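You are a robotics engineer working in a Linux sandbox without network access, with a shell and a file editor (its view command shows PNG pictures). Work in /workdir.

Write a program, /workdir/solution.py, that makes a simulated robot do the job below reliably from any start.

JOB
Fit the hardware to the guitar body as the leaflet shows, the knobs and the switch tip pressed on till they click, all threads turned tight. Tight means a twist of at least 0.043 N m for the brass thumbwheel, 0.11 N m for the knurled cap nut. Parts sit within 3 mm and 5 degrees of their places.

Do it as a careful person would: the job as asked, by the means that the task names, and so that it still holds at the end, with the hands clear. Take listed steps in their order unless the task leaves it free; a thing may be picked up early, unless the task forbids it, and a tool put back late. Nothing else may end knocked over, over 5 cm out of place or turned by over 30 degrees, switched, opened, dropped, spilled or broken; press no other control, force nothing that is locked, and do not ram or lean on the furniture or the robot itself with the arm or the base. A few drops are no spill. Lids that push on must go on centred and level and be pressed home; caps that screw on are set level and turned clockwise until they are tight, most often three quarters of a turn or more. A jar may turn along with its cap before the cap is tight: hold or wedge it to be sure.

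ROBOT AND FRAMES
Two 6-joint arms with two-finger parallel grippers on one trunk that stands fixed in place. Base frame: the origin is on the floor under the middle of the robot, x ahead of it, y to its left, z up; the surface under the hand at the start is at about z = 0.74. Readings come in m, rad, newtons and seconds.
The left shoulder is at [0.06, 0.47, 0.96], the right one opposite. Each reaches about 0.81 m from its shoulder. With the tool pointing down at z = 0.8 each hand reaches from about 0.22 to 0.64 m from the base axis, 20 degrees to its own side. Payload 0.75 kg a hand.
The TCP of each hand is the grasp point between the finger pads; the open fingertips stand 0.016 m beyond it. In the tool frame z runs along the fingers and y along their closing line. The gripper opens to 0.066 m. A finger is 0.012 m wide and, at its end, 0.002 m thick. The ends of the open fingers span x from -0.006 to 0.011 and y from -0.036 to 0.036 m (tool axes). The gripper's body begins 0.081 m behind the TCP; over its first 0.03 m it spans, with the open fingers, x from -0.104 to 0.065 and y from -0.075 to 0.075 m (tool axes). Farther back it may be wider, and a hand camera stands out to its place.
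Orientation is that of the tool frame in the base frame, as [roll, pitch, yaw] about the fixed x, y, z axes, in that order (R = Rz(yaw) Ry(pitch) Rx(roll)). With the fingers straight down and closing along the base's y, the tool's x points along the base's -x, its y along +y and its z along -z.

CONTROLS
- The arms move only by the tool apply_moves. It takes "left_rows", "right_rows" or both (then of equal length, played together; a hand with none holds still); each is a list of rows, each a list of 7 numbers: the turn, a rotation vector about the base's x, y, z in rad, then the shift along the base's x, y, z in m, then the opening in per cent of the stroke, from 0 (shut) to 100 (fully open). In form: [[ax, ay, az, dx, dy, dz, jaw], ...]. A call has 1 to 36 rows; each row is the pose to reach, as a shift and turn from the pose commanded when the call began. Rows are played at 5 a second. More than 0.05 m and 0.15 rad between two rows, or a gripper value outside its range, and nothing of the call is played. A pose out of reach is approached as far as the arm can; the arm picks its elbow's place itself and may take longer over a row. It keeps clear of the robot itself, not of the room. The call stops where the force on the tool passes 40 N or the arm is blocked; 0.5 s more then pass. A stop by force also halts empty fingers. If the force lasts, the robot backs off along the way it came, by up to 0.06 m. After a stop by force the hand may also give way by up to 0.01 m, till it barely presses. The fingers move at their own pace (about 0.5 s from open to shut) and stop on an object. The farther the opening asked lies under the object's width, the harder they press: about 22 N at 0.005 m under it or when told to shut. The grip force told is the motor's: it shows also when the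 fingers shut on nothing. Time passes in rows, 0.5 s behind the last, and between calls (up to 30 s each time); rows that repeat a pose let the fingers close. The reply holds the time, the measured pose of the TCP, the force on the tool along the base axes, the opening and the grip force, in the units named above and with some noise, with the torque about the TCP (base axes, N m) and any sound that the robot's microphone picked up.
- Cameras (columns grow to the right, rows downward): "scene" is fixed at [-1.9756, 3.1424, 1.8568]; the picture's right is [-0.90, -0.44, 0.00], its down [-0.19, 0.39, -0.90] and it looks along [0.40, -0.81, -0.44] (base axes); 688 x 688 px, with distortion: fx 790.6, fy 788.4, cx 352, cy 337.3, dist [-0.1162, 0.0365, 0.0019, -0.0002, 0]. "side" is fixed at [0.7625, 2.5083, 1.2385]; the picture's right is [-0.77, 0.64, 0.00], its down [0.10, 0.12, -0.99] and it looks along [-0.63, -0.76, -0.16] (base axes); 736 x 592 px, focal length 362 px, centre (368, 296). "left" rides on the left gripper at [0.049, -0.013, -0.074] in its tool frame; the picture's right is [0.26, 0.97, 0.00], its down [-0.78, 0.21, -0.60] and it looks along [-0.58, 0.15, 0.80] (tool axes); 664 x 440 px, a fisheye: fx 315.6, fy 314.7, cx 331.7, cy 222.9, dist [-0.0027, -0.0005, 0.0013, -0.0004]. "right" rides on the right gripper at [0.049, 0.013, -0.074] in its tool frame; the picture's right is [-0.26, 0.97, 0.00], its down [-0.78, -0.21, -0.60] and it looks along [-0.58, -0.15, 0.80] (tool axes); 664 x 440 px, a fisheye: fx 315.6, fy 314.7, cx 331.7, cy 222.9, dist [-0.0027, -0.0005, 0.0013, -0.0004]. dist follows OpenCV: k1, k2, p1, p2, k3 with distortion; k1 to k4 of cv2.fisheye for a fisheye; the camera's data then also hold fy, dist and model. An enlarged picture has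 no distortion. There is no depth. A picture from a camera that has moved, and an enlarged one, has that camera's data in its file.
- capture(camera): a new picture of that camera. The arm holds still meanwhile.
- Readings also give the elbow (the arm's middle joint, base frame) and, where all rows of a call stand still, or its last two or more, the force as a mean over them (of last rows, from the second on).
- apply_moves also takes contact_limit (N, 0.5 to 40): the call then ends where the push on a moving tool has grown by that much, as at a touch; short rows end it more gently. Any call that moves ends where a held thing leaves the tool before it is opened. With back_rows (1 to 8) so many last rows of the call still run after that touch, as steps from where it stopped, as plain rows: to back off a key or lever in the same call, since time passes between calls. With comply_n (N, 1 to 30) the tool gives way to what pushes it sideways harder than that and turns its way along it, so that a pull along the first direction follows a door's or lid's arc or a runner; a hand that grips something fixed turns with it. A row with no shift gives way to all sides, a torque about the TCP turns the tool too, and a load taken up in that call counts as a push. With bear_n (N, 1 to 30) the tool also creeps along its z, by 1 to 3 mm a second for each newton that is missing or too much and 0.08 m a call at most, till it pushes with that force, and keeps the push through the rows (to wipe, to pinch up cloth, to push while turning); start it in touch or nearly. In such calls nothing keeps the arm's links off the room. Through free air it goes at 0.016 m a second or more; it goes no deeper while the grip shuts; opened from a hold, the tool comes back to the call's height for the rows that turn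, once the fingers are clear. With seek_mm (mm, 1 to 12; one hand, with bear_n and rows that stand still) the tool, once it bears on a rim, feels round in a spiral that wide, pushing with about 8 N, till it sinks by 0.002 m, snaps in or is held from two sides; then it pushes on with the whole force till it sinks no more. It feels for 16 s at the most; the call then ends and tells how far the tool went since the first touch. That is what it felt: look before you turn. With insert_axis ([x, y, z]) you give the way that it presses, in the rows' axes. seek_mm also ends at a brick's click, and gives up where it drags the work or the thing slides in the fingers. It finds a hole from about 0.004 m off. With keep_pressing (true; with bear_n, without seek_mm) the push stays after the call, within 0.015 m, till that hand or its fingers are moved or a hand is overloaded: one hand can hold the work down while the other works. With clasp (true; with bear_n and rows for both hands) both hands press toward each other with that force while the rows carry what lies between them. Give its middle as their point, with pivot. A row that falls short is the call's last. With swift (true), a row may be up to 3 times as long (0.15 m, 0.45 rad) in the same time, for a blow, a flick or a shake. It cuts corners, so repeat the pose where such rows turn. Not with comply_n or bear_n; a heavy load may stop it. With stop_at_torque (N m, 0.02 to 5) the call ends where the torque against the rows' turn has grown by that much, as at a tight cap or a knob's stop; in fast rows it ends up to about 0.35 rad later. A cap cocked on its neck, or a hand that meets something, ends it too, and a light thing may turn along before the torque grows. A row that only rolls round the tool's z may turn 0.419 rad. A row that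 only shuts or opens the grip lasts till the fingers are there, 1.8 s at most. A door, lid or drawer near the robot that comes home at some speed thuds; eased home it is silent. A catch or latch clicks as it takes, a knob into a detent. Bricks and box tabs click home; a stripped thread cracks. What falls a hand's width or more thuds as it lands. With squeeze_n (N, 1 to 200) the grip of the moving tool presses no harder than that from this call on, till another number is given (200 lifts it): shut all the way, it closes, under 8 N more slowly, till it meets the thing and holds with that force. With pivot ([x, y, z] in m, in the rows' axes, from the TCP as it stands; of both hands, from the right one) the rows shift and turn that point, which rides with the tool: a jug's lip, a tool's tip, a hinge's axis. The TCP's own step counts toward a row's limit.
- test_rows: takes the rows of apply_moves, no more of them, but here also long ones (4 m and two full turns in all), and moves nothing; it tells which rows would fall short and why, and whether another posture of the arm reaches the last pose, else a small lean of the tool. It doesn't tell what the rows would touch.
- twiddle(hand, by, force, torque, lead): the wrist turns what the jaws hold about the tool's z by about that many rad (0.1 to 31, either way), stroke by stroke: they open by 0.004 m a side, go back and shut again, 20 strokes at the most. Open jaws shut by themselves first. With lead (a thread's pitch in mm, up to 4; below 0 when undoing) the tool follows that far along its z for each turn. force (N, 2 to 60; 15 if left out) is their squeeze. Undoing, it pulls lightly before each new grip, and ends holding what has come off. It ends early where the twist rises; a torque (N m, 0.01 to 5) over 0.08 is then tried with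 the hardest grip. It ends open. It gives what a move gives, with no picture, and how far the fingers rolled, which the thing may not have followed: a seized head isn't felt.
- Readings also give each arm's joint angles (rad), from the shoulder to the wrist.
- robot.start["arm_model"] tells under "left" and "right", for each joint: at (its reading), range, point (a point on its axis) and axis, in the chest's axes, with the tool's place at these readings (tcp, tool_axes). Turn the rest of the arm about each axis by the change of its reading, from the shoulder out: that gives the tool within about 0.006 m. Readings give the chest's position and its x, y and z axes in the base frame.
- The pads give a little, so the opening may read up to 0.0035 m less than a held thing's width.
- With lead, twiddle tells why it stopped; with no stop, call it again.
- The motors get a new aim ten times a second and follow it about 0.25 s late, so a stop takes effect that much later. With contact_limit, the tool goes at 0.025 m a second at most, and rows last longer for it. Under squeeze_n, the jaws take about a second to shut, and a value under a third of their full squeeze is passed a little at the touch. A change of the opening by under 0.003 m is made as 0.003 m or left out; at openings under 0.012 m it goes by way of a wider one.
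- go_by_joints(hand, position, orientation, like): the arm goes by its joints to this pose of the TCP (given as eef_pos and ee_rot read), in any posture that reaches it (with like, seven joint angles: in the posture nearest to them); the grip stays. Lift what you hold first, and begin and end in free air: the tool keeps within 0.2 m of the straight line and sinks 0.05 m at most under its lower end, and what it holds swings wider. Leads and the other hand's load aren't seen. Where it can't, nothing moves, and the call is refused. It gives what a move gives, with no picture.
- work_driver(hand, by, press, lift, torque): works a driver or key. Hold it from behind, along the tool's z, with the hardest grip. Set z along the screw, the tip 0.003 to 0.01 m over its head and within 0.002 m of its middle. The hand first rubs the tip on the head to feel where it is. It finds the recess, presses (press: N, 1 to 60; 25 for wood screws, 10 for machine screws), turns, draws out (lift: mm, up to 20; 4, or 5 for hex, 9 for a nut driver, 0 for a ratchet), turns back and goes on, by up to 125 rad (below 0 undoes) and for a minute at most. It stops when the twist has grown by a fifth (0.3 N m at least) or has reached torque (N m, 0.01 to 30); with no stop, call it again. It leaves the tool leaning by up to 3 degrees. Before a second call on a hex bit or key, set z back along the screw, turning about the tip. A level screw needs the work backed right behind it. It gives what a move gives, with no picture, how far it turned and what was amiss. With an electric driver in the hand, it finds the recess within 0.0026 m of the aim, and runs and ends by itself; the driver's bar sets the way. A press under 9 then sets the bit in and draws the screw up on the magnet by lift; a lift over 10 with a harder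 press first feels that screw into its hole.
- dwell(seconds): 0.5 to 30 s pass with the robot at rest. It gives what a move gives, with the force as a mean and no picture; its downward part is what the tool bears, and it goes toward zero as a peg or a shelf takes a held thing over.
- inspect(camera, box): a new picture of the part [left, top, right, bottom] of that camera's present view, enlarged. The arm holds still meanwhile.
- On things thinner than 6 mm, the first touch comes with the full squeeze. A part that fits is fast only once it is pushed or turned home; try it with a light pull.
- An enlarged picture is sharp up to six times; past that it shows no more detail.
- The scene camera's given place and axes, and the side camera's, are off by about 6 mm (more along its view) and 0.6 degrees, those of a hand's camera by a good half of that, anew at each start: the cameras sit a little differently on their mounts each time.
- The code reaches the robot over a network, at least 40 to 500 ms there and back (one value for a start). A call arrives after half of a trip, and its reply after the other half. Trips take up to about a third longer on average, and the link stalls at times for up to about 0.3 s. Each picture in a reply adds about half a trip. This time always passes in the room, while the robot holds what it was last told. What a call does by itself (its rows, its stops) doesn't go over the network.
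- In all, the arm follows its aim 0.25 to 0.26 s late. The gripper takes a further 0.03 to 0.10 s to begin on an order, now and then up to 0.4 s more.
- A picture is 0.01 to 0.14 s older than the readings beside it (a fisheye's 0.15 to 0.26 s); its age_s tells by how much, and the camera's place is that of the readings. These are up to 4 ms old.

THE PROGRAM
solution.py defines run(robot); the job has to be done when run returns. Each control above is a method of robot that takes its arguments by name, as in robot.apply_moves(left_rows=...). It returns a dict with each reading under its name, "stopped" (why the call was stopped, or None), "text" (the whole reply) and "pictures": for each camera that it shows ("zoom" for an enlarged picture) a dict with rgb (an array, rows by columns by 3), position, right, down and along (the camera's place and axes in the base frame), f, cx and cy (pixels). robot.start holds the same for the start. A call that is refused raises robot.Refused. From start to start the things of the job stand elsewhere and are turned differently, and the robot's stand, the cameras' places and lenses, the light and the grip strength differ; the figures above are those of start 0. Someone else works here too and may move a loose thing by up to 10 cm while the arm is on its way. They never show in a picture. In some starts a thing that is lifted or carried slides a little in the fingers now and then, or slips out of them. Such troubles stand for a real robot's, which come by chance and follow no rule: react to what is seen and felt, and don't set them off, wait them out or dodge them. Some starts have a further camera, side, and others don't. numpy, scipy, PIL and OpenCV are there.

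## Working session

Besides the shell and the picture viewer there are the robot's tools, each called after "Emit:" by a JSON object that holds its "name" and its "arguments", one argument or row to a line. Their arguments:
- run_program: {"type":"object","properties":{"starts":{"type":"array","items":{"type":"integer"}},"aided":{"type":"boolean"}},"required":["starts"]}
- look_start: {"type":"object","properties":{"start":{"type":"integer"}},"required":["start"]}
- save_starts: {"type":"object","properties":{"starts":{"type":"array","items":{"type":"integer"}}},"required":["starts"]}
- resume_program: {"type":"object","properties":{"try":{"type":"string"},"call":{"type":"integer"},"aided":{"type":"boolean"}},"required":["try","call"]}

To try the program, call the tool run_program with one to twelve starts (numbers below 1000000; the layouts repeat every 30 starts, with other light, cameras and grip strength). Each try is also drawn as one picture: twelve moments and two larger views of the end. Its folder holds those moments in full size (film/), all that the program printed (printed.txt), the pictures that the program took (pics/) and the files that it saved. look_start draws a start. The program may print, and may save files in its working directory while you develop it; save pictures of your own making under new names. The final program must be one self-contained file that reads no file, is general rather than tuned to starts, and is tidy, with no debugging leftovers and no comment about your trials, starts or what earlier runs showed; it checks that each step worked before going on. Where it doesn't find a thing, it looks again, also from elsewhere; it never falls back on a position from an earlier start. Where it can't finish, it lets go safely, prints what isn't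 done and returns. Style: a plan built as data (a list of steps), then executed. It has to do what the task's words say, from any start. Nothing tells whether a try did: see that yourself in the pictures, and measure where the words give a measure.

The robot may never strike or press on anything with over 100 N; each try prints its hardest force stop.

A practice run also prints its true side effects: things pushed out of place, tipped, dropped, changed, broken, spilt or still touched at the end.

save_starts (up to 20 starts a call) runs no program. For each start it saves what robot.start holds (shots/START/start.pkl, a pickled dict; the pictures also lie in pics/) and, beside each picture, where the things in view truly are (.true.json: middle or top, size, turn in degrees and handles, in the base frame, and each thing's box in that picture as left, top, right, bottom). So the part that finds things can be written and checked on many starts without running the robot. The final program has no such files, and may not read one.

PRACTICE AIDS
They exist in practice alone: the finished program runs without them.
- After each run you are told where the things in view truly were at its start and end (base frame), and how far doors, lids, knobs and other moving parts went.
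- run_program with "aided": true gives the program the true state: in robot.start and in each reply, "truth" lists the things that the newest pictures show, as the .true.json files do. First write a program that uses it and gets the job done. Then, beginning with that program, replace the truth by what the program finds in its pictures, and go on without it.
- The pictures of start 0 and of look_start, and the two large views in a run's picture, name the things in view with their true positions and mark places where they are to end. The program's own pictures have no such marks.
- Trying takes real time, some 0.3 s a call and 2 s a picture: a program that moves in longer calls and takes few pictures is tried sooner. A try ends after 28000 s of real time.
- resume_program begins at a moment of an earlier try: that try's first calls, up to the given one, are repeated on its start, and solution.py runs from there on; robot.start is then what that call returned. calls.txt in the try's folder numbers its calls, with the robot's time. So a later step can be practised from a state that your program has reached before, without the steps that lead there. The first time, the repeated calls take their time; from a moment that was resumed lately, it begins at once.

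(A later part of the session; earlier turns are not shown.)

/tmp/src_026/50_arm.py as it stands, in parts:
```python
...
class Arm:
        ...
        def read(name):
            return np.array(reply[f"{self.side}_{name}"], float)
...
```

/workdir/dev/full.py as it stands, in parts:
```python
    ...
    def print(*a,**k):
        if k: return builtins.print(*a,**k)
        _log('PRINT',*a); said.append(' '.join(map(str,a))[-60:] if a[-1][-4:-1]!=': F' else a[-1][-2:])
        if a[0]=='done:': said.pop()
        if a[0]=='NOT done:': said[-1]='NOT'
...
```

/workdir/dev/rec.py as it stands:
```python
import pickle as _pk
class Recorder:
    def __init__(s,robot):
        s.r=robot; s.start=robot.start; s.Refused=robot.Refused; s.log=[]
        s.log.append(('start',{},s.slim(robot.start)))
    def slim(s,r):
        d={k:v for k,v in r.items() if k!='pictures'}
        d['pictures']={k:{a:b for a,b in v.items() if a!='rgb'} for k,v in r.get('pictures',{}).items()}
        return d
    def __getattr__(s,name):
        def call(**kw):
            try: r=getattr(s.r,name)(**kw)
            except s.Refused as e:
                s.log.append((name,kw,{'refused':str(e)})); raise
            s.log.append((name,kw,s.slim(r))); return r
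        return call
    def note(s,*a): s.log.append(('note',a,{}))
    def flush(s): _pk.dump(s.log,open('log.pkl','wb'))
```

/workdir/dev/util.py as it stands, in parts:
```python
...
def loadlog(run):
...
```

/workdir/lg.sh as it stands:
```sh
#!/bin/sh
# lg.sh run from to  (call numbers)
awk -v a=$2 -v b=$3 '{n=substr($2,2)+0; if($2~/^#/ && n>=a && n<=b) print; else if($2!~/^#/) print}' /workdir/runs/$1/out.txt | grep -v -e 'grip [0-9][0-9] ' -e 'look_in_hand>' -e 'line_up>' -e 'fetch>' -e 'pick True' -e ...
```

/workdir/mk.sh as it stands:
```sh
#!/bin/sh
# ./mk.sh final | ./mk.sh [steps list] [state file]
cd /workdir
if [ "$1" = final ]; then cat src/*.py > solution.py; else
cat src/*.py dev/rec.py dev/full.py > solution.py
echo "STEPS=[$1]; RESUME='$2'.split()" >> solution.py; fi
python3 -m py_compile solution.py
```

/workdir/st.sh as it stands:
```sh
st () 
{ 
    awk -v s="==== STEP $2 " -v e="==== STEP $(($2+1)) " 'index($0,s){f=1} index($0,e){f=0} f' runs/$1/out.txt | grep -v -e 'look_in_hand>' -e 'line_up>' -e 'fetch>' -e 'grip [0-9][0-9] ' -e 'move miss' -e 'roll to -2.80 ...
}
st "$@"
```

View /tmp/a.png

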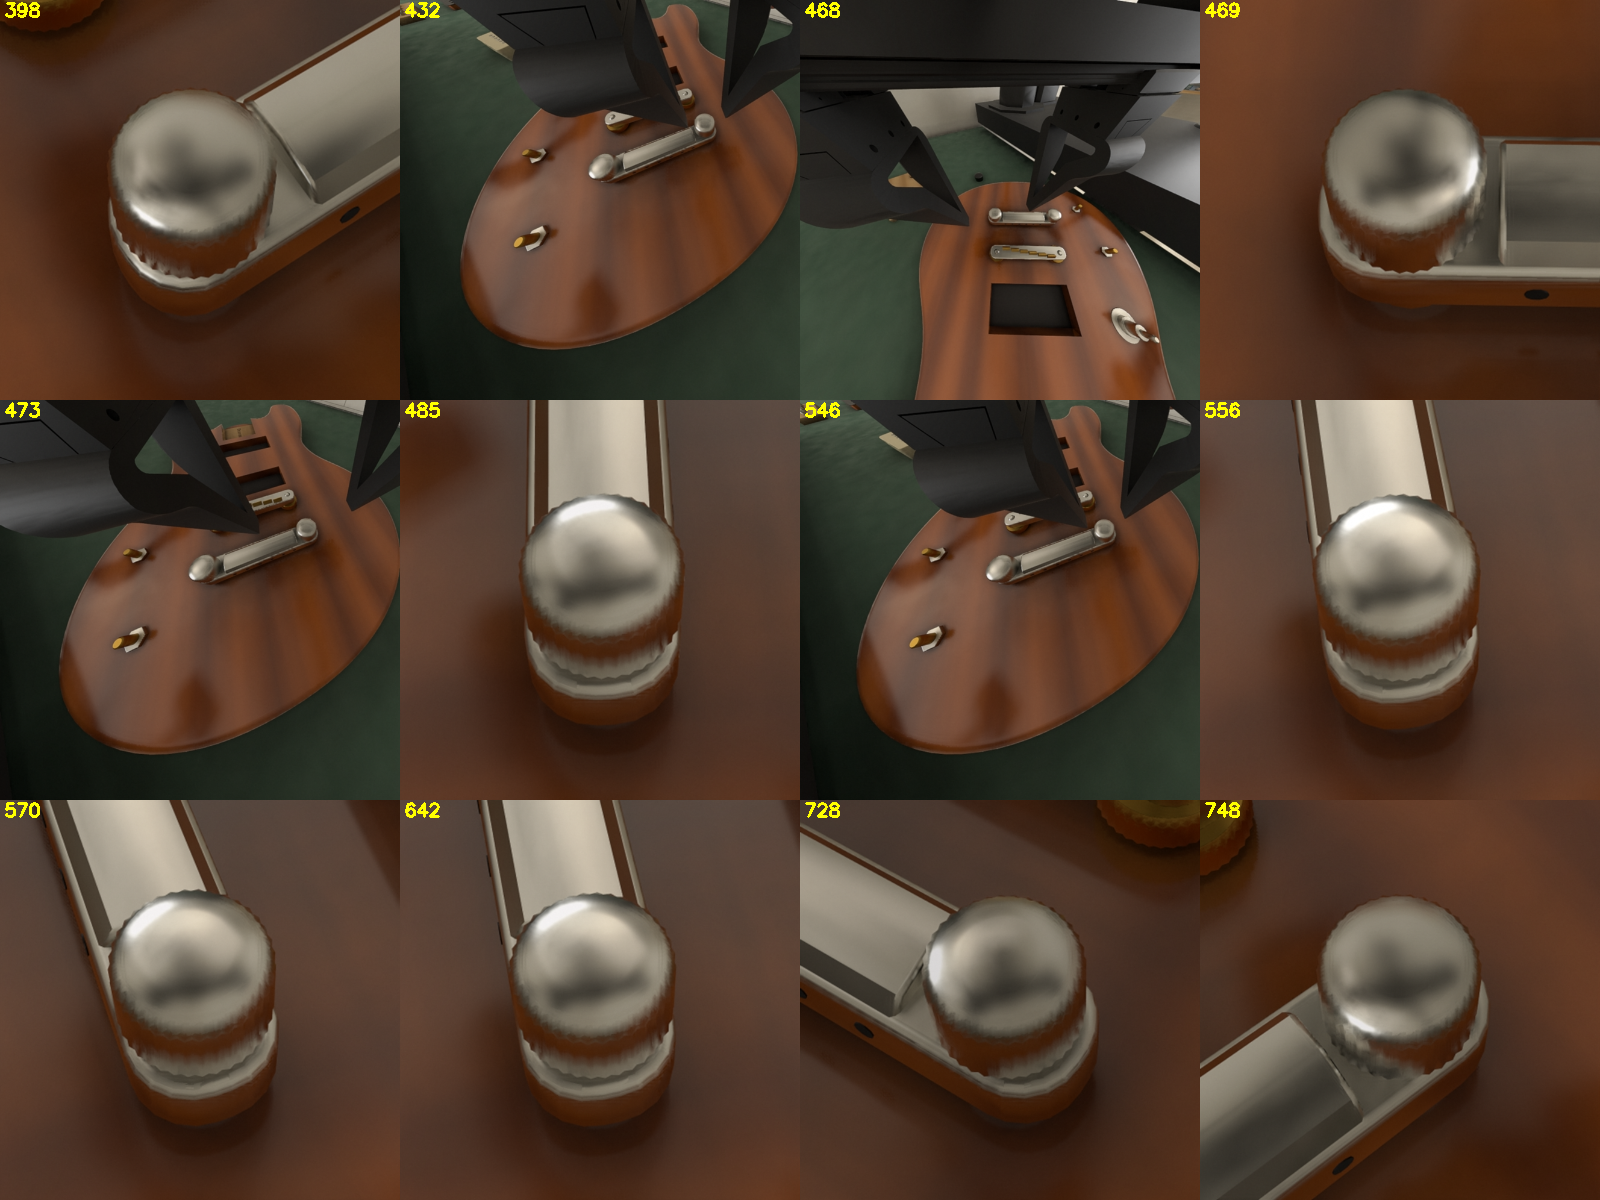

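```bash
cd /workdir && ./mk.sh "0,1,2,3,4,5,6,7" && sed -n 120,170p dev/full.py && tail -2 solution.py
```

```text
    old=righting_heels
    righting_heels=lambda held: [(h,.025) for h in (np.array([66,62,-66,-62,0])*DEG if held.frame[2,2]<-.5 else -np.copysign([50,46,0],held.frame[1,2])*DEG)]
    _log('UPSET',n)
    try:
        for k in range(n):
            part=b.find(step.kind,lambda p:None)
            if step.kind is WHEEL and k==0: part=part.turned_over(); b.scene.enter(part)
            b.restage(part)
    finally: righting_heels=old
    b.scene.loose=[p for p in b.scene.loose if p.kind is not step.kind]; b.scene.update(b.survey()); _log('UPSET over')
UPSETS=''
FAULTS=''
def _fault(mode):
    if _S.get('fault')==mode: _S['fault']=None; return True
def _inject(name,mode,act,first=False):
    old=_G[name]
    def new(b,step):
        if first and _fault(mode): raise Trouble('F'+mode)
        r=old(b,step)
        if _fault(mode): act(b); raise Trouble('F'+mode)
        return r
    _G[name]=new
def _drop(b):
    a=b.arm; a.held=None; a.grip(a.width+12*MM,4)
_inject('insert','A',lambda b:b.let_go()); _inject('start_thread','A',lambda b:b.let_go()); _inject('line_up','B',_drop); _inject('fetch','C',None,True)
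def run(robot):
    global Bench, PLAN, print
    robot=_S['robot']=Recorder(robot); _S['out']=open('out.txt','w',buffering=1); _S['start']=robot.log[0][2]
    import builtins; said=[]; _S['ticket']=(FAULTS or UPSETS) and ticket(BATCH); print0=builtins.print(_S['ticket'],end=' ')
    def print(*a,**k):
        if k: return builtins.print(*a,**k)
        _log('PRINT',*a); said.append(' '.join(map(str,a))[-60:] if a[-1][-4:-1]!=': F' else a[-1][-2:])
        if a[0]=='done:': said.pop()
        if a[0]=='NOT done:': said[-1]='NOT'
    def Bench(r):
        _S['bench']=_restore(r,RESUME[0]) if RESUME else _Bench(r); return _S['bench']
    PLAN=[_ALL[i] for i in STEPS] if STEPS else _ALL[int(RESUME[0].split('state')[-1][:-4]):] if RESUME else _ALL
    t0=_time.process_time()
    try: _run(robot)
    except Exception:
        _tb.print_exc(file=_S['out']); said.append('CRASH '+_tb.format_exc()[-250:])
    finally: robot.flush()
    builtins.print('; '.join(s for s in said if not s.startswith(('done','NOT')))[:300]+' | left %d'%sum(s.startswith('NOT') for s in said) or 'all done','| cpu %.0f rss %d'%(_time.process_time()-t0,__import__('resource').getrusage(0).ru_maxrss/1000))
def ticket(name):
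    for i in range(99):
        try: _os.mkdir(f'/tmp/ticket_{name}_{i}'); return i
        except FileExistsError: pass
def overtighten(bench,step):
    arm=bench.arm; axis=carry(bench.tracker.guitar,np.r_[step.seat[:2,3],step.fingertips+FINGER_TIP]); arm.jaw=2*step.kind.half_width+11*MM
    arm.move(leaning(axis,0,arm.bearing(axis)),10*MM); roll(arm,arm.joints,-1.5,.4)
    tool=pose(axis,turn_onto(arm.tool[:3,2],-Z)@arm.tool[:3,:3]); arm.settle(tool,.7*MM,1*MM); q=arm.joints_for(tool,arm.joints); arm.jaw=0; arm.heard=''
    bench.let_go(); arm.look(); _log('OT truth',_truth(step.kind.name,axis))
STEPS=[0,1,2,3,4,5,6,7]; RESUME=''.split()
```

Emit:
{"name": "run_program", "arguments": {
  "starts": [303,305,301,302],
  "aided": true
}}

```text
start 303: the program ran to its end; ended at 1115 s after 687 calls; force stops 0; side effects: none; picture: runs/027_start303/film.png
truly, at the start (base frame, m): cream pickup middle [0.317, 0.316, 0.753], turned 6.0 degrees; black pickup middle [0.48, 0.377, 0.753], turned -27.0 degrees; bridge middle [0.715, 0.301, 0.747], turned 69.0 degrees; stop tailpiece middle [0.596, 0.29, 0.747], turned 64.0 degrees; brass thumbwheel middle [0.457, -0.285, 0.759], turned 92.0 degrees; brass thumbwheel middle [0.459, -0.33, 0.759], turned 92.0 degrees; knurled cap nut middle [0.569, -0.453, 0.747], turned -107.0 degrees; knurled cap nut middle [0.378, -0.395, 0.747], turned -8.0 degrees; control knob middle [0.337, -0.273, 0.748], turned 95.0 degrees; control knob middle [0.751, -0.282, 0.748], turned -81.0 degrees; switch tip middle [0.572, -0.318, 0.748], turned -158.0 degrees; guitar body middle [0.568, -0.014, 0.773], turned -90.0 degrees; peg board middle [0.489, -0.328, 0.75], turned -88.0 degrees
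truly, at the end (base frame, m): cream pickup middle [0.317, 0.316, 0.753], turned 6.0 degrees; black pickup middle [0.48, 0.377, 0.753], turned -27.0 degrees; bridge middle [0.373, -0.053, 0.797], turned 57.0 degrees; stop tailpiece middle [0.348, -0.091, 0.794], turned 56.0 degrees; brass thumbwheel middle [0.404, -0.073, 0.787], turned 113.0 degrees; brass thumbwheel middle [0.342, -0.033, 0.787], turned 134.0 degrees; knurled cap nut middle [0.382, -0.114, 0.805], turned 80.0 degrees; knurled cap nut middle [0.313, -0.069, 0.805], turned 178.0 degrees; control knob middle [0.337, -0.273, 0.748], turned 95.0 degrees; control knob middle [0.751, -0.282, 0.748], turned -81.0 degrees; switch tip middle [0.572, -0.318, 0.748], turned -158.0 degrees; peg board middle [0.488, -0.329, 0.75], turned -88.0 degrees; pole piece middle [0.225, 0.673, 0.758], turned 90.0 degrees; pole piece middle [0.225, 0.701, 0.758], turned 90.0 degrees; wound coil middle [0.31, 0.705, 0.747], turned -86.0 degrees; drilled block middle [0.225, 0.715, 0.747], turned -90.0 degrees
 cap nut onto the far stud: the cap nut is not home; cap nut onto the far stud: the cap nut is not home; cap nut onto the far stud: the cap nut is not home | left 0 | cpu 179 rss 262

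start 305: the program ran to its end; ended at 1280 s after 720 calls; force stops 0; side effects: none; picture: runs/027_start305/film.png
truly, at the start (base frame, m): cream pickup middle [0.544, 0.28, 0.753], turned -69.0 degrees; black pickup middle [0.333, 0.08, 0.753], turned -26.0 degrees; bridge middle [0.453, 0.379, 0.747], turned 87.0 degrees; stop tailpiece middle [0.703, 0.252, 0.747], turned -110.0 degrees; brass thumbwheel middle [0.488, -0.408, 0.759], turned 99.0 degrees; brass thumbwheel middle [0.495, -0.453, 0.759], turned 99.0 degrees; knurled cap nut middle [0.359, -0.097, 0.747], turned -34.0 degrees; knurled cap nut middle [0.675, -0.388, 0.747], turned 130.0 degrees; control knob middle [0.63, -0.464, 0.748], turned 149.0 degrees; control knob middle [0.303, -0.378, 0.748], turned -167.0 degrees; switch tip middle [0.39, -0.3, 0.748], turned -167.0 degrees; guitar body middle [0.568, -0.064, 0.773], turned -90.0 degrees; peg board middle [0.524, -0.448, 0.75], turned -81.0 degrees
truly, at the end (base frame, m): cream pickup middle [0.544, 0.28, 0.753], turned -69.0 degrees; black pickup middle [0.438, 0.476, 0.753], turned 91.0 degrees; bridge middle [0.362, -0.073, 0.797], turned -128.0 degrees; stop tailpiece middle [0.333, -0.108, 0.794], turned -129.0 degrees; brass thumbwheel middle [0.332, -0.049, 0.787], turned 96.0 degrees; brass thumbwheel middle [0.39, -0.095, 0.787], turned 139.0 degrees; knurled cap nut middle [0.301, -0.083, 0.805], turned 126.0 degrees; knurled cap nut middle [0.365, -0.134, 0.805], turned -82.0 degrees; control knob middle [0.63, -0.464, 0.748], turned 149.0 degrees; control knob middle [0.303, -0.378, 0.748], turned -167.0 degrees; switch tip middle [0.39, -0.3, 0.748], turned -167.0 degrees; pole piece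 middle [0.225, 0.623, 0.758], turned 90.0 degrees; pole piece middle [0.225, 0.651, 0.758], turned 90.0 degrees; peg board middle [0.524, -0.448, 0.75], turned -81.0 degrees; wound coil middle [0.31, 0.655, 0.747], turned -86.0 degrees; drilled block middle [0.225, 0.665, 0.747], turned -90.0 degrees
 ar body within reach: the cap nut slipped out of the fingers | left 0 | cpu 241 rss 257

start 301: the program ran to its end; ended at 1020 s after 594 calls; force stops 1, the hardest at 40 N; side effects: none; picture: runs/027_start301/film.png
truly, at the start (base frame, m): cream pickup middle [0.287, 0.2, 0.753], turned 12.0 degrees; black pickup middle [0.503, 0.465, 0.753], turned -135.0 degrees; bridge middle [0.305, 0.323, 0.747], turned -40.0 degrees; stop tailpiece middle [0.601, 0.327, 0.747], turned -76.0 degrees; brass thumbwheel middle [0.6, -0.289, 0.759], turned 65.0 degrees; brass thumbwheel middle [0.581, -0.329, 0.759], turned 65.0 degrees; knurled cap nut middle [0.374, -0.191, 0.747], turned 99.0 degrees; knurled cap nut middle [0.475, -0.452, 0.747], turned -74.0 degrees; control knob middle [0.415, -0.286, 0.748], turned 178.0 degrees; control knob middle [0.344, -0.281, 0.748], turned -2.0 degrees; switch tip middle [0.516, -0.393, 0.748], turned -106.0 degrees; guitar body middle [0.568, -0.014, 0.773], turned -90.0 degrees; peg board middle [0.608, -0.342, 0.75], turned -115.0 degrees
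truly, at the end (base frame, m): cream pickup middle [0.287, 0.2, 0.753], turned 12.0 degrees; black pickup middle [0.503, 0.465, 0.753], turned -135.0 degrees; bridge middle [0.363, -0.07, 0.797], turned 56.0 degrees; stop tailpiece middle [0.337, -0.108, 0.794], turned -124.0 degrees; brass thumbwheel middle [0.393, -0.09, 0.787], turned 101.0 degrees; brass thumbwheel middle [0.332, -0.049, 0.787], turned 44.0 degrees; knurled cap nut middle [0.303, -0.085, 0.805], turned -74.0 degrees; knurled cap nut middle [0.371, -0.131, 0.805], turned 112.0 degrees; control knob middle [0.415, -0.286, 0.748], turned 178.0 degrees; control knob middle [0.344, -0.281, 0.748], turned -2.0 degrees; switch tip middle [0.516, -0.393, 0.748], turned -106.0 degrees; pole piece middle [0.225, 0.673, 0.758], turned 90.0 degrees; pole piece middle [0.225, 0.701, 0.758], turned 90.0 degrees; wound coil middle [0.31, 0.705, 0.747], turned -86.0 degrees; pickup cover middle [0.4, 0.7, 0.752], turned -93.0 degrees; drilled block middle [0.225, 0.715, 0.747], turned -90.0 degrees
 bridge onto the posts: the bridge slipped out of the fingers | left 0 | cpu 148 rss 258

start 302: the program ran to its end; ended at 1034 s after 528 calls; force stops 0; side effects: none; picture: runs/027_start302/film.png
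truly, at the start (base frame, m): cream pickup middle [0.556, 0.294, 0.753], turned 72.0 degrees; black pickup middle [0.411, 0.407, 0.753], turned 43.0 degrees; bridge middle [0.609, 0.378, 0.747], turned -112.0 degrees; stop tailpiece middle [0.704, 0.432, 0.747], turned -28.0 degrees; brass thumbwheel middle [0.462, -0.292, 0.759], turned 96.0 degrees; brass thumbwheel middle [0.467, -0.337, 0.759], turned 96.0 degrees; knurled cap nut middle [0.439, -0.408, 0.749], turned -86.0 degrees; knurled cap nut middle [0.683, -0.329, 0.747], turned 115.0 degrees; control knob middle [0.461, -0.506, 0.748], turned -10.0 degrees; control knob middle [0.617, -0.252, 0.748], turned 91.0 degrees; switch tip middle [0.634, -0.431, 0.748], turned 148.0 degrees; peg board middle [0.497, -0.333, 0.75], turned -84.0 degrees; guitar body middle [0.568, -0.014, 0.773], turned -90.0 degrees
truly, at the end (base frame, m): cream pickup middle [0.556, 0.294, 0.753], turned 72.0 degrees; black pickup middle [0.411, 0.407, 0.753], turned 43.0 degrees; bridge middle [0.368, -0.071, 0.797], turned -124.0 degrees; stop tailpiece middle [0.343, -0.109, 0.794], turned -125.0 degrees; brass thumbwheel middle [0.399, -0.092, 0.787], turned 107.0 degrees; brass thumbwheel middle [0.337, -0.05, 0.787], turned -179.0 degrees; knurled cap nut middle [0.308, -0.086, 0.805], turned 44.0 degrees; knurled cap nut middle [0.376, -0.132, 0.805], turned -60.0 degrees; control knob middle [0.461, -0.506, 0.748], turned -10.0 degrees; control knob middle [0.382, -0.377, 0.748], turned 33.0 degrees; switch tip middle [0.634, -0.431, 0.748], turned 148.0 degrees; peg board middle [0.496, -0.334, 0.75], turned -83.0 degrees; pole piece middle [0.225, 0.673, 0.758], turned 90.0 degrees; pole piece middle [0.225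, 0.701, 0.758], turned 90.0 degrees; wound coil middle [0.31, 0.705, 0.747], turned -86.0 degrees; pickup cover middle [0.4, 0.7, 0.752], turned -93.0 degrees
  | left 0 | cpu 104 rss 265
```

```bash
cd /workdir; bash st.sh 027_start303 7 200 | grep -v "examine\|update\|survey\|study" | sed -n 1,140p
```

```text
 567.1 #346 ==== STEP 7 cap nut onto the far stud
 573.0 #350 pick> right cap nut lean 0 twist 0 off 0
 581.3 #354 grip 0 -> F [-0.1 -0.2 1. ] w 16.8 
 582.9 #356 look_in_hand [ 0.6 0. 17.5] rot [-0.1 -0.9 0. ] m0.94
 582.9 #356 pick True
 582.9 #356 start_thread> 
 587.2 #360 look_in_hand [ 0.6 0.1 17.5] rot [ 0. -0.3 0. ] m0.94
 587.2 #361 glance_at_guitar [0.1 0.1 0.3] [-0. -0. 0.] place [392.8 -27.5] 325.6 true [394.4 -22.6] -34 held in G [ 40.6 -94.5 49.2] tilt 0.1 yaw 90.1 true [ 40. -94.1 49. ] ttilt 0 tyaw -19
 597.0 #365 rub [1. 1.5] off [0.3 0.1 3.9] F [-5. -6.2 7.4] w 16.8 
 602.4 #366 roll to 2.80 at 2.79 z 821.3 F [-2.9 -2.4 2.8] w 16.8 
 603.6 #367 holds_fast True
 607.1 #370 turn_tight> 
 612.1 #374 glance_at_guitar [-0.1 0.2 -0.3] [-0. 0. 0.1] place [392.8 -27.2] 325.7 true [394.4 -22.6] -34
 624.9 #379 roll to 2.80 at 2.79 z 817.4 F [ 0.7 0. -0.4] w 16.8 
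 638.1 #384 roll to 2.80 at 2.80 z 817.4 F [ 1.7 0.9 -1.2] w 17.1 
 651.5 #389 roll to 2.80 at 2.79 z 817.3 F [ 0.3 -0.2 0.3] w 17.1 
 664.7 #394 roll to 2.80 at 2.80 z 818.1 F [0.9 0.8 0.5] w 16.8 
 678.1 #399 roll to 2.80 at 2.80 z 817.8 F [-2.5 -1.5 0.5] w 16.8 
 692.9 #404 roll to 2.80 at 2.81 z 820.7 F [ 0.5 -0.3 0.7] w 0.0 stopped in row 28 (right hand): the held thing left the tool; the commanded pose is now the measured one 
 695.5 #406 turn_tight False
 696.5 #408 glance_at_guitar [-0.8 -1.3 -0.4] [ 0. 0.5 -0.4] place [392.4 -28.1] 325.4 true [393.4 -25.6] -34
 696.5 #409 seen_at_seat 0.6 | true off [-1. -0.1] foot 16 tilt 0
 696.5 #409 turn_tight> 
 702.3 #413 glance_at_guitar [-0.7 -1.2 -0.1] [-0. -0. -0.2] place [392. -28.6] 325.3 true [393.4 -25.6] -34
 714.5 #418 roll to 2.80 at 0.28 z 818.5 F [-1.8 -0.8 1.1] w 0.0 stopped in row 16 (right hand): the held thing left the tool; the commanded pose is now the measured one 
 717.0 #420 turn_tight False
 718.0 #422 glance_at_guitar [ 1.6 2.3 -0.2] [ 0.2 -0.3 0.2] place [392.5 -28. ] 325.4 true [396.4 -20.6] -34
 718.0 #423 seen_at_seat 2.3 | true off [1.3 0.2] foot 16 tilt 0
 723.0 #427 glance_at_guitar [1.7 0.8 1.1] [ 0.3 -0.1 -0.1] place [392.8 -28. ] 325.4 true [396.4 -20.6] -34
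 723.0 #428 seen_at_seat 0.4 | true off [1.3 0.2] foot 16 tilt 0
 723.0 #428 PRINT cap nut onto the far stud: the cap nut is not home
 723.0 #428 recover> 
 732.6 #436 glance_at_guitar [1. 0.1 0.7] [-0.2 -0.1 0.3] place [393.6 -27.2] 325.6 true [396.4 -20.6] -34
 735.9 #439 glance_at_guitar [0.7 0.4 0.4] [ 0. -0. 0.1] place [394.2 -27. ] 325.7 true [396.4 -20.6] -34
 749.6 #454 look_if_left_on> 
 759.3 #458 glance_at_guitar [ 0.2 0.7 -0.2] [-0. -0.1 0.1] place [394.3 -26.6] 325.8 true [396.4 -20.6] -34
 759.3 #459 seen_at_seat -0.3 | true off [1.3 0.2] foot 16 tilt 0
 786.0 #471 restage> 
 786.0 #471 pick> right cap nut lean 15 twist 105 off 0
 804.4 #479 grip 0 -> F [ 0. -0.8 0.1] w 17.1 
 805.5 #480 holds_fast True
 809.1 #483 turn_tight> 
 813.0 #487 glance_at_guitar [-0.2 0.2 -0.6] [-0.1 0.1 0. ] place [394.1 -26.1] 325.8 true [396.4 -21.6] -34
 823.9 #492 roll to 2.80 at -0.86 z 818.0 F [-0.9 -0.4 -0.1] w 0.0 stopped in row 10 (right hand): the held thing left the tool; the commanded pose is now the measured one 
 826.5 #494 turn_tight False
 827.4 #496 glance_at_guitar [0.4 0.8 0.5] [ 0.1 0. -0.1] place [394.4 -25.6] 325.8 true [396.4 -19.6] -34
 827.4 #497 seen_at_seat -0.4 | true off [-0.1 0.5] foot 16 tilt 0
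 827.4 #497 turn_tight> 
 832.0 #501 glance_at_guitar [ 0.2 0.9 -0.3] [-0. -0.2 -0. ] place [394.4 -25.2] 325.8 true [396.4 -19.6] -34
 843.0 #506 roll to 2.80 at -0.87 z 818.0 F [-1.4 -0.6 1.3] w 0.0 stopped in row 10 (right hand): the held thing left the tool; the commanded pose is now the measured one 
 845.6 #508 turn_tight False
 847.1 #510 glance_at_guitar [0.5 1.3 0.4] [ 0.1 -0.1 -0.1] place [394.5 -24.8] 325.8 true [396.4 -18.6] -34
 847.1 #511 seen_at_seat -0.3 | true off [-0.1 0.5] foot 16 tilt 0
 847.1 #511 PRINT cap nut onto the far stud: the cap nut is not home
 847.1 #511 recover> 
 856.3 #519 glance_at_guitar [ 0.5 -0.1 0.8] [-0.2 -0.2 0. ] place [394.5 -24.1] 325.7 true [396.4 -18.6] -34
 859.6 #522 glance_at_guitar [0.4 0.1 0.5] [ 0. -0.1 -0. ] place [394.6 -24.1] 325.7 true [396.4 -18.6] -34
 873.4 #537 look_if_left_on> 
 883.2 #541 glance_at_guitar [-0. 0.4 0. ] [-0.1 -0.1 -0. ] place [394.6 -23.9] 325.7 true [396.4 -18.6] -34
 883.2 #542 seen_at_seat -0.1 | true off [-0.1 0.5] foot 16 tilt 0
 911.4 #554 restage> 
 911.4 #554 pick> right cap nut lean 8 twist 135 off 0
 930.9 #562 grip 0 -> F [-1.2 0.7 0.4] w 16.8 
 932.0 #563 holds_fast True
 935.7 #566 turn_tight> 
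 939.8 #570 glance_at_guitar [-0.1 -0. -0.4] [-0.1 0. 0. ] place [394.5 -23.7] 325.7 true [396.4 -19.6] -34
 949.6 #575 roll to 2.80 at -1.40 z 819.5 F [ 0. -0.2 0.6] w 0.0 stopped in row 8 (right hand): the held thing left the tool; the commanded pose is now the measured one 
 952.2 #577 turn_tight False
 953.2 #579 glance_at_guitar [-0.3 -0. 0.2] [ 0.1 0.3 -0. ] place [394.5 -23.8] 325.6 true [395.4 -19.6] -34
 953.2 #580 seen_at_seat -0.1 | true off [-0.1 0.5] foot 16 tilt 0
 953.2 #580 turn_tight> 
 958.0 #584 glance_at_guitar [-0.3 0.1 -0. ] [-0. -0.1 -0.1] place [394.2 -23.8] 325.6 true [395.4 -19.6] -34
 969.7 #590 roll to 2.80 at -0.96 z 819.0 F [ 0.2 -1.6 1.3] w 0.0 stopped in row 10 (right hand): the held thing left the tool; the commanded pose is now the measured one 
 972.2 #592 turn_tight False
 973.2 #594 glance_at_guitar [0. 0.5 0.7] [ 0.2 0. -0.2] place [394.2 -23.7] 325.5 true [395.4 -18.6] -34
 973.2 #595 seen_at_seat -0.3 | true off [-0.1 0.5] foot 16 tilt 0
 973.2 #595 PRINT cap nut onto the far stud: the cap nut is not home
 973.2 #595 recover> 
 982.4 #603 glance_at_guitar [ 0.1 -0.5 0.6] [-0.2 -0.1 -0. ] place [394.1 -23.5] 325.5 true [395.4 -18.6] -34
 985.8 #606 glance_at_guitar [ 0.3 -0. 0.6] [ 0.1 -0.1 -0.1] place [393.9 -23.7] 325.4 true [395.4 -18.6] -34
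 999.5 #621 look_if_left_on> 
1009.8 #625 glance_at_guitar [-0.3 0.4 0.2] [ 0. -0.1 0. ] place [393.8 -23.5] 325.4 true [395.4 -18.6] -34
1009.8 #626 seen_at_seat -0.8 | true off [-0.1 0.5] foot 16 tilt 0
1037.2 #638 restage> 
1037.2 #638 pick> right cap nut lean 15 twist 135 off 0
1057.6 #646 grip 0 -> F [-1.3 -0.4 -0.2] w 16.8 
1058.8 #647 holds_fast True
1062.3 #650 turn_tight> 
1066.5 #654 glance_at_guitar [-0.2 -0.1 -0.3] [-0.1 0.1 -0. ] place [393.6 -23.4] 325.3 true [395.4 -18.6] -34
1079.6 #659 roll to 2.80 at 0.42 z 818.5 F [-1. -0.6 2.1] w 0.0 stopped in row 17 (right hand): the held thing left the tool; the commanded pose is now the measured one 
1082.3 #661 turn_tight False
1083.3 #663 observe failed
1083.3 #663 glance_at_guitar [ 0.1 0.1 -0.2] [ 0. -0. 0.] place [397.2 -17.9] 326.1 true [399.7 -13.7] -33
1083.3 #664 seen_at_seat 0.7 | true off [-1.2 0.3] foot 16 tilt 0
1083.3 #664 turn_tight> 
1087.7 #668 glance_at_guitar [ 0.2 -0. -0.2] [-0. -0.1 0. ] place [397.3 -17.9] 326.2 true [399.7 -13.7] -33
1099.1 #674 roll to 2.80 at -1.22 z 818.1 F [-1.6 -1.1 0. ] w 16.8 TQ
1101.9 #676 roll to 0.00 at -0.03 z 817.8 F [ 0.5 0.7 -0.7] w 28.7 
1107.1 #679 roll to 1.00 at 0.27 z 817.7 F [-1.3 -0.4 0.2] w 16.4 TQ
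1109.7 #681 turn_tight True
1110.7 #683 glance_at_guitar [-0.1 0. -0.2] [-0.1 -0. 0.1] place [397.3 -17.8] 326.2 true [399.7 -13.7] -33
1110.7 #684 seen_at_seat -0.6 | true off [-1.2 0.3] foot 16 tilt 0
1110.7 #684 PRINT done: cap nut onto the far stud
```

```bash
cd /workdir && cat > t71.py <<'E'
exec(open('dev/util.py').read())
for run in sys.argv[1:]:
    L=loadlog(run); n=0; last=None
    for name,kw,r in L:
        if name in('note','start'): continue
        n+=1
        T=[t for t in r.get('truth',[]) if t['name']=='knurled cap nut' and t['centre'][2]>.8]; G=[t for t in r.get('truth',[]) if t['name']=='guitar body']
        if T and G:
            s=[(round((t['yaw']-G[0]['yaw'])%360),round(t['centre'][2]*1000)) for t in sorted(T,key=lambda t:t['centre'][0])]
            if s!=last: print(n,s); last=s
        if 'stop_at_torque' in kw and (r['stopped'] or 0): print('   ',n,kw['stop_at_torque'],r['stopped'][:90],r['right_torque'],r['right_finger_force'],r['right_gripper_width'])
E
python3 t71.py 027_start303 027_start305 027_start301; grep -l "roll to.*left the tool" runs/0[12]*/out.txt | while read f; do echo $f $(grep -c "roll to.*left the tool" $f); done; ls runs/02[1-7]*/out.txt | wc -l
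```

```text
    137 0.07 stopped in row 17 (right hand): the torque grew by the amount asked; the commanded pose is [-0.04, 0.09, -0.05] 26.8 0.0182
    142 0.07 stopped in row 7 (right hand): the torque grew by the amount asked; the commanded pose is  [-0.08, 0.02, -0.14] 27.0 0.0182
    210 0.07 stopped in row 14 (right hand): the torque grew by the amount asked; the commanded pose is [-0.07, 0.01, -0.02] 27.2 0.0182
    215 0.07 stopped in row 3 (right hand): the torque grew by the amount asked; the commanded pose is  [0.03, -0.05, -0.12] 26.9 0.0196
288 [(116, 879)]
289 [(155, 878)]
290 [(155, 829)]
293 [(318, 829)]
294 [(319, 816)]
295 [(318, 811)]
296 [(319, 811)]
297 [(359, 810)]
310 [(39, 809)]
315 [(79, 808)]
316 [(78, 808)]
320 [(119, 807)]
324 [(118, 807)]
325 [(158, 806)]
329 [(159, 806)]
330 [(199, 805)]
335 [(301, 805)]
    335 0.14 stopped in row 25 (right hand): the torque grew by the amount asked; the commanded pose is [0.03, 0.03, -0.08] 27.4 0.0164
    341 0.14 stopped in row 8 (right hand): the torque grew by the amount asked; the commanded pose is  [0.03, 0.1, -0.08] 27.0 0.0164
358 [(301, 805), (72, 877)]
359 [(301, 805), (71, 831)]
362 [(301, 805), (225, 831)]
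363 [(301, 805), (226, 816)]
364 [(301, 805), (226, 811)]
366 [(301, 805), (269, 810)]
367 [(301, 805), (268, 810)]
369 [(301, 805), (269, 810)]
379 [(301, 805), (310, 809)]
384 [(301, 805), (351, 808)]
389 [(301, 805), (30, 807)]
394 [(301, 805), (70, 806)]
399 [(301, 805), (110, 805)]
404 [(300, 805), (207, 805)]
    404 0.14 stopped in row 28 (right hand): the held thing left the tool; the commanded pose is now th [0.0, 0.02, 0.01] 21.6 0.0
418 [(301, 805), (206, 805)]
    418 0.14 stopped in row 16 (right hand): the held thing left the tool; the commanded pose is now th [0.05, -0.04, -0.04] 20.9 0.0
492 [(301, 805), (205, 805)]
    492 0.14 stopped in row 10 (right hand): the held thing left the tool; the commanded pose is now th [0.01, -0.05, -0.04] 21.2 0.0
    506 0.14 stopped in row 10 (right hand): the held thing left the tool; the commanded pose is now th [0.04, 0.01, -0.01] 20.9 0.0
    575 0.14 stopped in row 8 (right hand): the held thing left the tool; the commanded pose is now the [0.02, 0.0, 0.02] 21.2 0.0
590 [(301, 805), (204, 805)]
    590 0.14 stopped in row 10 (right hand): the held thing left the tool; the commanded pose is now th [0.01, -0.01, 0.01] 20.9 0.0
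    659 0.14 stopped in row 17 (right hand): the held thing left the tool; the commanded pose is now th [0.03, -0.08, 0.0] 21.8 0.0
674 [(301, 805), (203, 805)]
    674 0.14 stopped in row 10 (right hand): the torque grew by the amount asked; the commanded pose is [0.0, 0.05, -0.09] 26.8 0.0168
    679 0.14 stopped in row 8 (right hand): the torque grew by the amount asked; the commanded pose is  [0.02, -0.07, -0.05] 26.9 0.0164
86 [(57, 880)]
87 [(19, 883)]
    193 0.07 stopped in row 20 (right hand): the torque grew by the amount asked; the commanded pose is [-0.08, 0.05, -0.11] 23.4 0.0185
    198 0.07 stopped in row 5 (right hand): the torque grew by the amount asked; the commanded pose is  [-0.07, 0.11, -0.13] 22.6 0.0181
    255 0.07 stopped in row 15 (right hand): the torque grew by the amount asked; the commanded pose is [-0.01, 0.05, -0.09] 23.1 0.0185
    260 0.07 stopped in row 3 (right hand): the torque grew by the amount asked; the commanded pose is  [-0.01, 0.08, -0.13] 22.9 0.0181
335 [(270, 886)]
359 [(277, 801)]
386 [(281, 802)]
414 [(277, 802)]
439 [(275, 802)]
468 [(74, 881)]
469 [(112, 879)]
470 [(112, 829)]
473 [(278, 828)]
474 [(278, 817)]
475 [(278, 816)]
478 [(275, 811)]
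480 [(314, 810)]
481 [(312, 810)]
493 [(352, 809)]
498 [(32, 808)]
506 [(72, 807)]
510 [(73, 807)]
511 [(113, 806)]
516 [(161, 805)]
517 [(160, 805)]
520 [(161, 805)]
521 [(263, 805)]
    521 0.14 stopped in row 28 (right hand): the held thing left the tool; the commanded pose is now th [-0.01, -0.05, -0.01] 15.9 0.0
535 [(254, 805)]
    535 0.14 stopped in row 6 (right hand): the torque grew by the amount asked; the commanded pose is  [0.07, -0.05, -0.16] 22.6 0.0166
    542 0.14 stopped in row 10 (right hand): the torque grew by the amount asked; the commanded pose is [0.0, -0.07, -0.09] 22.9 0.0166
637 [(254, 805), (229, 881)]
638 [(254, 805), (267, 878)]
639 [(254, 805), (267, 831)]
642 [(254, 805), (63, 831)]
643 [(254, 805), (63, 815)]
644 [(254, 805), (64, 811)]
646 [(254, 805), (105, 810)]
647 [(255, 805), (106, 810)]
659 [(255, 805), (149, 809)]
664 [(255, 805), (191, 808)]
665 [(255, 805), (190, 808)]
669 [(255, 805), (191, 808)]
670 [(255, 805), (239, 807)]
675 [(255, 805), (280, 806)]
680 [(255, 805), (322, 805)]
681 [(255, 805), (321, 805)]
684 [(255, 805), (322, 805)]
685 [(254, 805), (51, 805)]
    691 0.14 stopped in row 8 (right hand): the held thing left the tool; the commanded pose is now the [0.01, -0.04, -0.04] 17.4 0.0
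705 [(254, 805), (46, 805)]
    705 0.14 stopped in row 8 (right hand): the torque grew by the amount asked; the commanded pose is  [-0.01, 0.0, -0.09] 23.1 0.0166
    712 0.14 stopped in row 3 (right hand): the torque grew by the amount asked; the commanded pose is  [0.07, -0.09, -0.04] 22.8 0.0166
104 [(184, 878)]
105 [(194, 881)]
    202 0.07 stopped in row 20 (right hand): the torque grew by the amount asked; the commanded pose is [0.09, -0.01, -0.11] 33.0 0.018
    207 0.07 stopped in row 7 (right hand): the torque grew by the amount asked; the commanded pose is  [0.1, -0.05, -0.14] 32.6 0.018
    267 0.07 stopped in row 15 (right hand): the torque grew by the amount asked; the commanded pose is [0.06, -0.05, -0.13] 32.9 0.018
    273 0.07 stopped in row 3 (right hand): the torque grew by the amount asked; the commanded pose is  [0.04, -0.03, 0.01] 33.3 0.0184
432 [(229, 878)]
433 [(271, 878)]
434 [(271, 831)]
437 [(73, 831)]
438 [(74, 816)]
439 [(73, 816)]
441 [(72, 811)]
443 [(112, 810)]
455 [(116, 810)]
456 [(158, 809)]
461 [(198, 808)]
466 [(245, 807)]
470 [(246, 807)]
471 [(287, 806)]
475 [(288, 806)]
476 [(329, 805)]
477 [(328, 805)]
481 [(55, 805)]
    481 0.14 stopped in row 27 (right hand): the torque grew by the amount asked; the commanded pose is [-0.03, 0.02, -0.16] 32.9 0.0166
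488 [(54, 805)]
489 [(50, 805)]
    496 0.14 stopped in row 3 (right hand): the torque grew by the amount asked; the commanded pose is  [-0.06, 0.04, -0.15] 32.9 0.0166
501 [(51, 805)]
    502 0.14 stopped in row 3 (right hand): the torque grew by the amount asked; the commanded pose is  [-0.04, 0.04, -0.13] 33.5 0.0166
519 [(89, 878)]
520 [(89, 829)]
521 [(89, 828)]
522 [(51, 805), (89, 828)]
523 [(51, 805), (254, 826)]
524 [(51, 805), (254, 813)]
525 [(51, 805), (254, 811)]
527 [(51, 805), (294, 810)]
528 [(50, 805), (294, 810)]
540 [(50, 805), (291, 810)]
541 [(50, 805), (331, 809)]
547 [(50, 805), (11, 808)]
551 [(50, 805), (12, 808)]
552 [(50, 805), (56, 807)]
557 [(50, 805), (97, 806)]
562 [(50, 805), (139, 805)]
567 [(50, 805), (140, 805)]
568 [(50, 805), (246, 805)]
    568 0.14 stopped in row 25 (right hand): the torque grew by the amount asked; the commanded pose is [0.02, -0.09, -0.11] 33.4 0.0166
574 [(50, 805), (238, 805)]
580 [(50, 805), (236, 805)]
    580 0.14 stopped in row 3 (right hand): the torque grew by the amount asked; the commanded pose is  [-0.06, -0.03, -0.19] 33.2 0.0166
585 [(50, 805), (237, 805)]
586 [(50, 805), (236, 805)]
    586 0.14 stopped in row 9 (right hand): the torque grew by the amount asked; the commanded pose is  [0.06, -0.01, -0.15] 33.2 0.0166
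591 [(236, 805)]
runs/019_start0/out.txt 2
runs/019_start5/out.txt 1
runs/021_start14/out.txt 1
runs/021_start16/out.txt 1
runs/021_start22/out.txt 7
runs/021_start25/out.txt 9
runs/021_start27/out.txt 2
runs/021_start28/out.txt 1
runs/021_start9/out.txt 3
runs/024_start31/out.txt 2
runs/027_start303/out.txt 7
runs/027_start305/out.txt 2
40
```

```bash
cd /workdir && grep -n "force\|40 N\|stopped in" runs/027_start301/out.txt | grep -v TQ | grep -v "torque grew" | cut -c1-260; bash st.sh 027_start301 4 220 | sed -n 1,90p
```

```text
31: 115.2 #88      grip 0 -> F [-0.3  0.1  1.2] T [0.06, 0.02, 0.0] w 22.3 stopped in row 2 (right hand): the force on the tool passed its limit at 40 N (the readings are from after the stop); the commanded pose is now the measured one 
 448.8 #278 ==== STEP 4 bridge onto the posts
 448.8 #278 examine> bridge [306. 322. 744.5] tilt 0 head 48 m0.77 lean -8 twist 0 off 0
 456.5 #283 examine bridge [307.4 322.2 745.1] tilt 1 head 50 m1.37 | err [ 2.4 -0.8 -1.9] ttilt 0 tyaw -40.0
 456.5 #283 pick> left bridge lean -8 twist 0 off 0
 464.5 #287 grip 0 -> F [-0.1 0.1 0.5] w 13.0 
 466.0 #288 PRINT bridge onto the posts: the bridge slipped out of the fingers
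 466.0 #288 recover> 
 471.0 #292 study_guitar> 
 475.3 #296 glance_at_guitar [ 0.2 -0.5 0.5] [ 0.1 -0.2 -0.2] place [390.9 -26.2] 326.2 true [391.4 -27.6] -34
 478.5 #299 glance_at_guitar [ 0.4 -0.3 0.7] [-0. -0.1 -0.1] place [391.1 -26.2] 326.0 true [391.4 -27.6] -34
 478.5 #299 survey> 
 492.0 #314 update cream pickup 288 200 m0.87; black pickup 504 468 m0.80; tailpiece 602 326 m0.91; bridge 294 336 m0.78; knob 414 -286 m0.85; knob 344 -280 m0.82; cap nut 474 -454 m0.84; switch tip 514 -394 m0.84; cap n
 492.0 #314 look_if_left_on> 
 501.1 #318 glance_at_guitar [-0.1 0.5 -0. ] [ 0.1 -0. -0. ] place [390.9 -25.9] 326.1 true [391.4 -27.6] -34
 501.1 #319 seen_at_seat inf | true off [-285.7 293.8] foot -42 tilt 90
 506.1 #323 glance_at_guitar [-0.8 -0.2 -0.3] [ 0.1 -0. 0. ] place [390.8 -26. ] 326.0 true [391.4 -27.6] -34
 506.1 #324 seen_at_seat inf | true off [-285.7 293.8] foot -42 tilt 90
 511.9 #328 glance_at_guitar [ 0.4 0.3 -1.4] [ 0.1 0. -0. ] place [390.8 -25.9] 326.0 true [391.4 -27.6] -34
 511.9 #329 seen_at_seat inf | true off [-285.7 293.8] foot -42 tilt 90
 511.9 #329 examine> bridge [364.2 -66. 796.5] tilt 0 head -34 m1.00 None
 518.1 #333 examine None
 518.1 #333 examine> bridge [294. 336. 744.5] tilt 0 head 60 m0.78 lean -8 twist 0 off 0
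 560.9 #345 examine bridge [295.2 335.7 747.8] tilt 90 head 59 m0.75 | err [ 3.2 -0.3 0.8] ttilt 90 tyaw 148.0
 560.9 #345 restage> 
 560.9 #345 pick> left bridge lean 0 twist 0 off 0
 582.6 #354 grip 0 -> F [ 0.7 -0.6 -0.1] w 12.6 
 584.2 #356 look_in_hand [ 2.8 -6.5 13.4] rot [91.7 0.6 0. ] m0.84
 584.2 #356 pick True
 584.2 #356 put_down> 
 597.0 #364 examine> bridge [425. 395. 748.1] tilt 42 head -12 m0.84 None
 603.6 #368 examine bridge [424.8 393. 744.9] tilt 1 head -12 m1.40 | err [ 0.8 -0. -2.1] ttilt 0 tyaw -102.0
 603.6 #368 pick> left bridge lean -8 twist 0 off 0
 612.7 #374 grip 0 -> F [ 0.8 -0.2 0.2] w 13.0 
 614.3 #376 look_in_hand [ 2.9 0. 16.6] rot [ 0.3 -8. 0. ] m1.36
 614.3 #376 pick True
 614.3 #376 insert> 
 619.9 #380 look_in_hand [ 2.2 -0. 18.7] rot [ 0.5 -7.8 0. ] m1.21
 619.9 #381 glance_at_guitar [ 0.2 -0.2 0.5] [ 0.1 0. -0. ] place [391.2 -26.5] 326.1 true [391.4 -27.6] -34 held in G [ -2.6 -46.8 36.7] tilt 0.3 yaw -179.7 true [ -3.2 -46.1 38. ] ttilt 0 tyaw 90
 625.9 #386 depth_in 6.7
 625.9 #386 depth_in 6.7
 625.9 #386 depth_in 6.7
 625.9 #386 depth_in 6.7
 627.0 #387 depth_in 8.0
 631.5 #392 glance_at_guitar [-0.3 0.6 0.5] [ 0.3 0.2 -0. ] place [390.9 -26. ] 326.0 true [391.4 -27.6] -34
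 631.5 #393 seen_at_seat -2.5 | true off [0.1 0.6] foot 9 tilt 0
 631.5 #393 PRINT done: bridge onto the posts
```

```bash
cd /workdir && ./lg.sh 027_start301 74 125 230; grep -ln twiddle *.py dev/*.py runs/00*/solution.py runs/01[0-5]*/solution.py 2>/dev/null | head; grep -c "passed its limit" runs/02[1-7]*/out.txt | grep -v ":0"; ./lg.sh 027_start305 74 125 230
```

```text
#74 examine cap nut [ 373.7 -189.7 745.5] tilt 2 head 0 m0.73 | err [-0.3 1.3 -1.5] ttilt 0 tyaw 99.0
#74 restage> 
#74 pick> right cap nut lean 0 twist 45 off 0
#80 move miss [1. 1.2 0.5] z 770.8 F [-3.2 -1.9 1.4]
#81 move miss [ 0.4 0.5 -2.7] z 754.4 F [-4.6 -5.2 8. ]
#82 move miss [ 0.3 0.5 -2.7] z 754.4 F [-5.6 -6.2 10.3]
#83 move miss [ 0.3 0.6 -2.6] z 754.3 F [-7.2 -7.4 13.2]
#84 move miss [ 0.2 0.5 -2.6] z 754.3 F [-7.7 -8. 14.7]
#85 move miss [ 0.2 0.5 -2.6] z 754.3 F [-7.6 -7.5 14.6]
#86 move miss [ 0.1 0.5 -2.5] z 754.2 F [-9.4 -9.9 17.1]
#87 move miss [ 0.1 0.5 -2.5] z 754.2 F [-6.9 -8.4 21.3]
#88 grip 0 -> F [-0.3 0.1 1.2] T [0.06, 0.02, 0.0] w 22.3 stopped in row 2 (right hand): the force on the tool passed its limit at 40 N (the readings are from after the stop)
#91 pick False
#91 examine> cap nut [ 373.7 -189.7 745.5] tilt 2 head 0 m0.73 None
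#95 examine cap nut [ 372.9 -188.9 746.2] tilt 0 head 0 m0.85 | err [-1.1 1.1 -0.8] ttilt 0 tyaw 94.0
#95 restage> 
#95 pick> right cap nut lean 0 twist 0 off 0
#97 move miss [ 0.8 -1.7 -0.7] z 777.0 F [ 0.6 -0.2 1.4]
#98 move miss [ 1.1 -0.8 0.7] z 756.0 F [-2. -1.5 1. ]
#99 move miss [-1.5 -1.4 -1.8] z 758.6 F [ 1.9 2.4 -1.7]
#100 move miss [-0.2 0. 0. ] z 756.7 F [1.4 0.2 1.6]
#101 grip 0 -> F [ 0.9 0.9 -0.5]
#102 move miss [1.1 0.7 0.5] z 796.1 F [-0.2 0.4 -2.6]
#103 look_in_hand [ 3.3 -0.1 16.3] rot [0.1 0.8 0. ] m0.79
#103 put_down> 
#104 move miss [-0.3 -1. 2.1] z 887.9 F [-0.1 -0.6 -1.7]
#106 move miss [0.6 1. 1.2] z 770.2 F [0.5 1. 1.1]
#107 move miss [ 1. 1.2 -1.1] z 756.5 F [-5.7 -0.4 6.1]
#114 glance_at_guitar [-0. -0.1 -0.1] [ 0. -0.1 0. ] place [568.9 -32.7] 359.8 true [571. -32.] 0
#117 grip 0 -> F [-6.6 -5.3 -0.5]
#124 search_guitar> 
dev/e3.py
runs/011_start0/solution.py
runs/027_start301/out.txt:1
#74 examine cap nut [358.9 -95. 743.7] tilt 3 head 0 m0.74 | err [-0.1 2. -3.3] ttilt 0 tyaw -34.0
#74 restage> 
#74 pick> right cap nut lean 8 twist 45 off 0
#80 move miss [-0.1 0.1 -0.6] z 775.4 F [-1.5 -2.7 1.7]
#81 move miss [-0.4 -0.5 -2.4] z 757.6 F [-0.3 -1.9 2. ]
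#82 move miss [ 1. 0.4 -0.5] z 755.8 F [-1.4 -1.6 1. ]
#83 grip 0 -> F [1.3 0.6 0. ]
#84 move miss [-0.2 -0.1 0.5] z 795.3 F [-1.3 -1.2 -2.8]
#85 look_in_hand [ 3. -0.2 17.2] rot [0.2 8.9 0. ] m0.84
#85 put_down> 
#86 move miss [-0.8 -0.1 2.8] z 889.1 F [ 0. 0.2 -2.3]
#88 PRINT bring the guitar body within reach: the cap nut slipped out of the fingers
#88 recover> 
#92 study_guitar> 
#96 glance_at_guitar [-0.5 0.5 -0.1] [0.1 0.1 0. ] place [570.1 -83.3] 359.6 true [571. -82.] 0
#99 glance_at_guitar [-0.1 -0.6 -0.6] [-0.1 0.1 0. ] place [570.2 -83.6] 359.6 true [571. -82.] 0
#99 study_guitar> 
#101 glance_at_guitar [-0.2 -0.5 -0.5] [-0.1 0.1 0. ] place [570.3 -83.7] 359.6 true [571. -82.] 0
#101 examine> black pickup [338. 82. 752.5] tilt 0 head 60 m0.84 None
#105 examine black pickup [333.9 78.2 750. ] tilt 1 head 63 m0.98 | err [ 0.9 -1.8 -3. ] ttilt 0 tyaw -26.0
#105 restage> 
#105 pick> left black pickup lean 0 twist 180 off 0
#107 move miss [-0.1 -0.1 -0.1] z 786.7 F [-0.9 1. 0.8]
#108 move miss [-0.1 0.6 -0.4] z 767.4 F [ 0.6 -0.7 1.4]
#109 grip 0 -> F [-1. 0.9 0.2]
#110 move miss [ 0.2 -0.9 4.2] z 803.3 F [-1.1 0.9 -2.8]
#111 look_in_hand [ 2.5 0.7 28. ] rot [-0.4 -1.2 0. ] m0.91
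#111 put_down> 
#112 move miss [-0.7 0.4 3. ] z 887.0 F [ 0.4 -0.2 -2.4]
#114 move miss [ 0.6 -1.6 1.1] z 781.9 F [ 0.5 -0.3 0.2]
#115 move miss [-0.2 -1.3 -1.6] z 768.7 F [-1.7 0.4 6. ]
#123 glance_at_guitar [-0.3 -0. -1.2] [-0.1 0.1 0. ] place [569.6 -83.9] 359.6 true [571. -82.] 0
```

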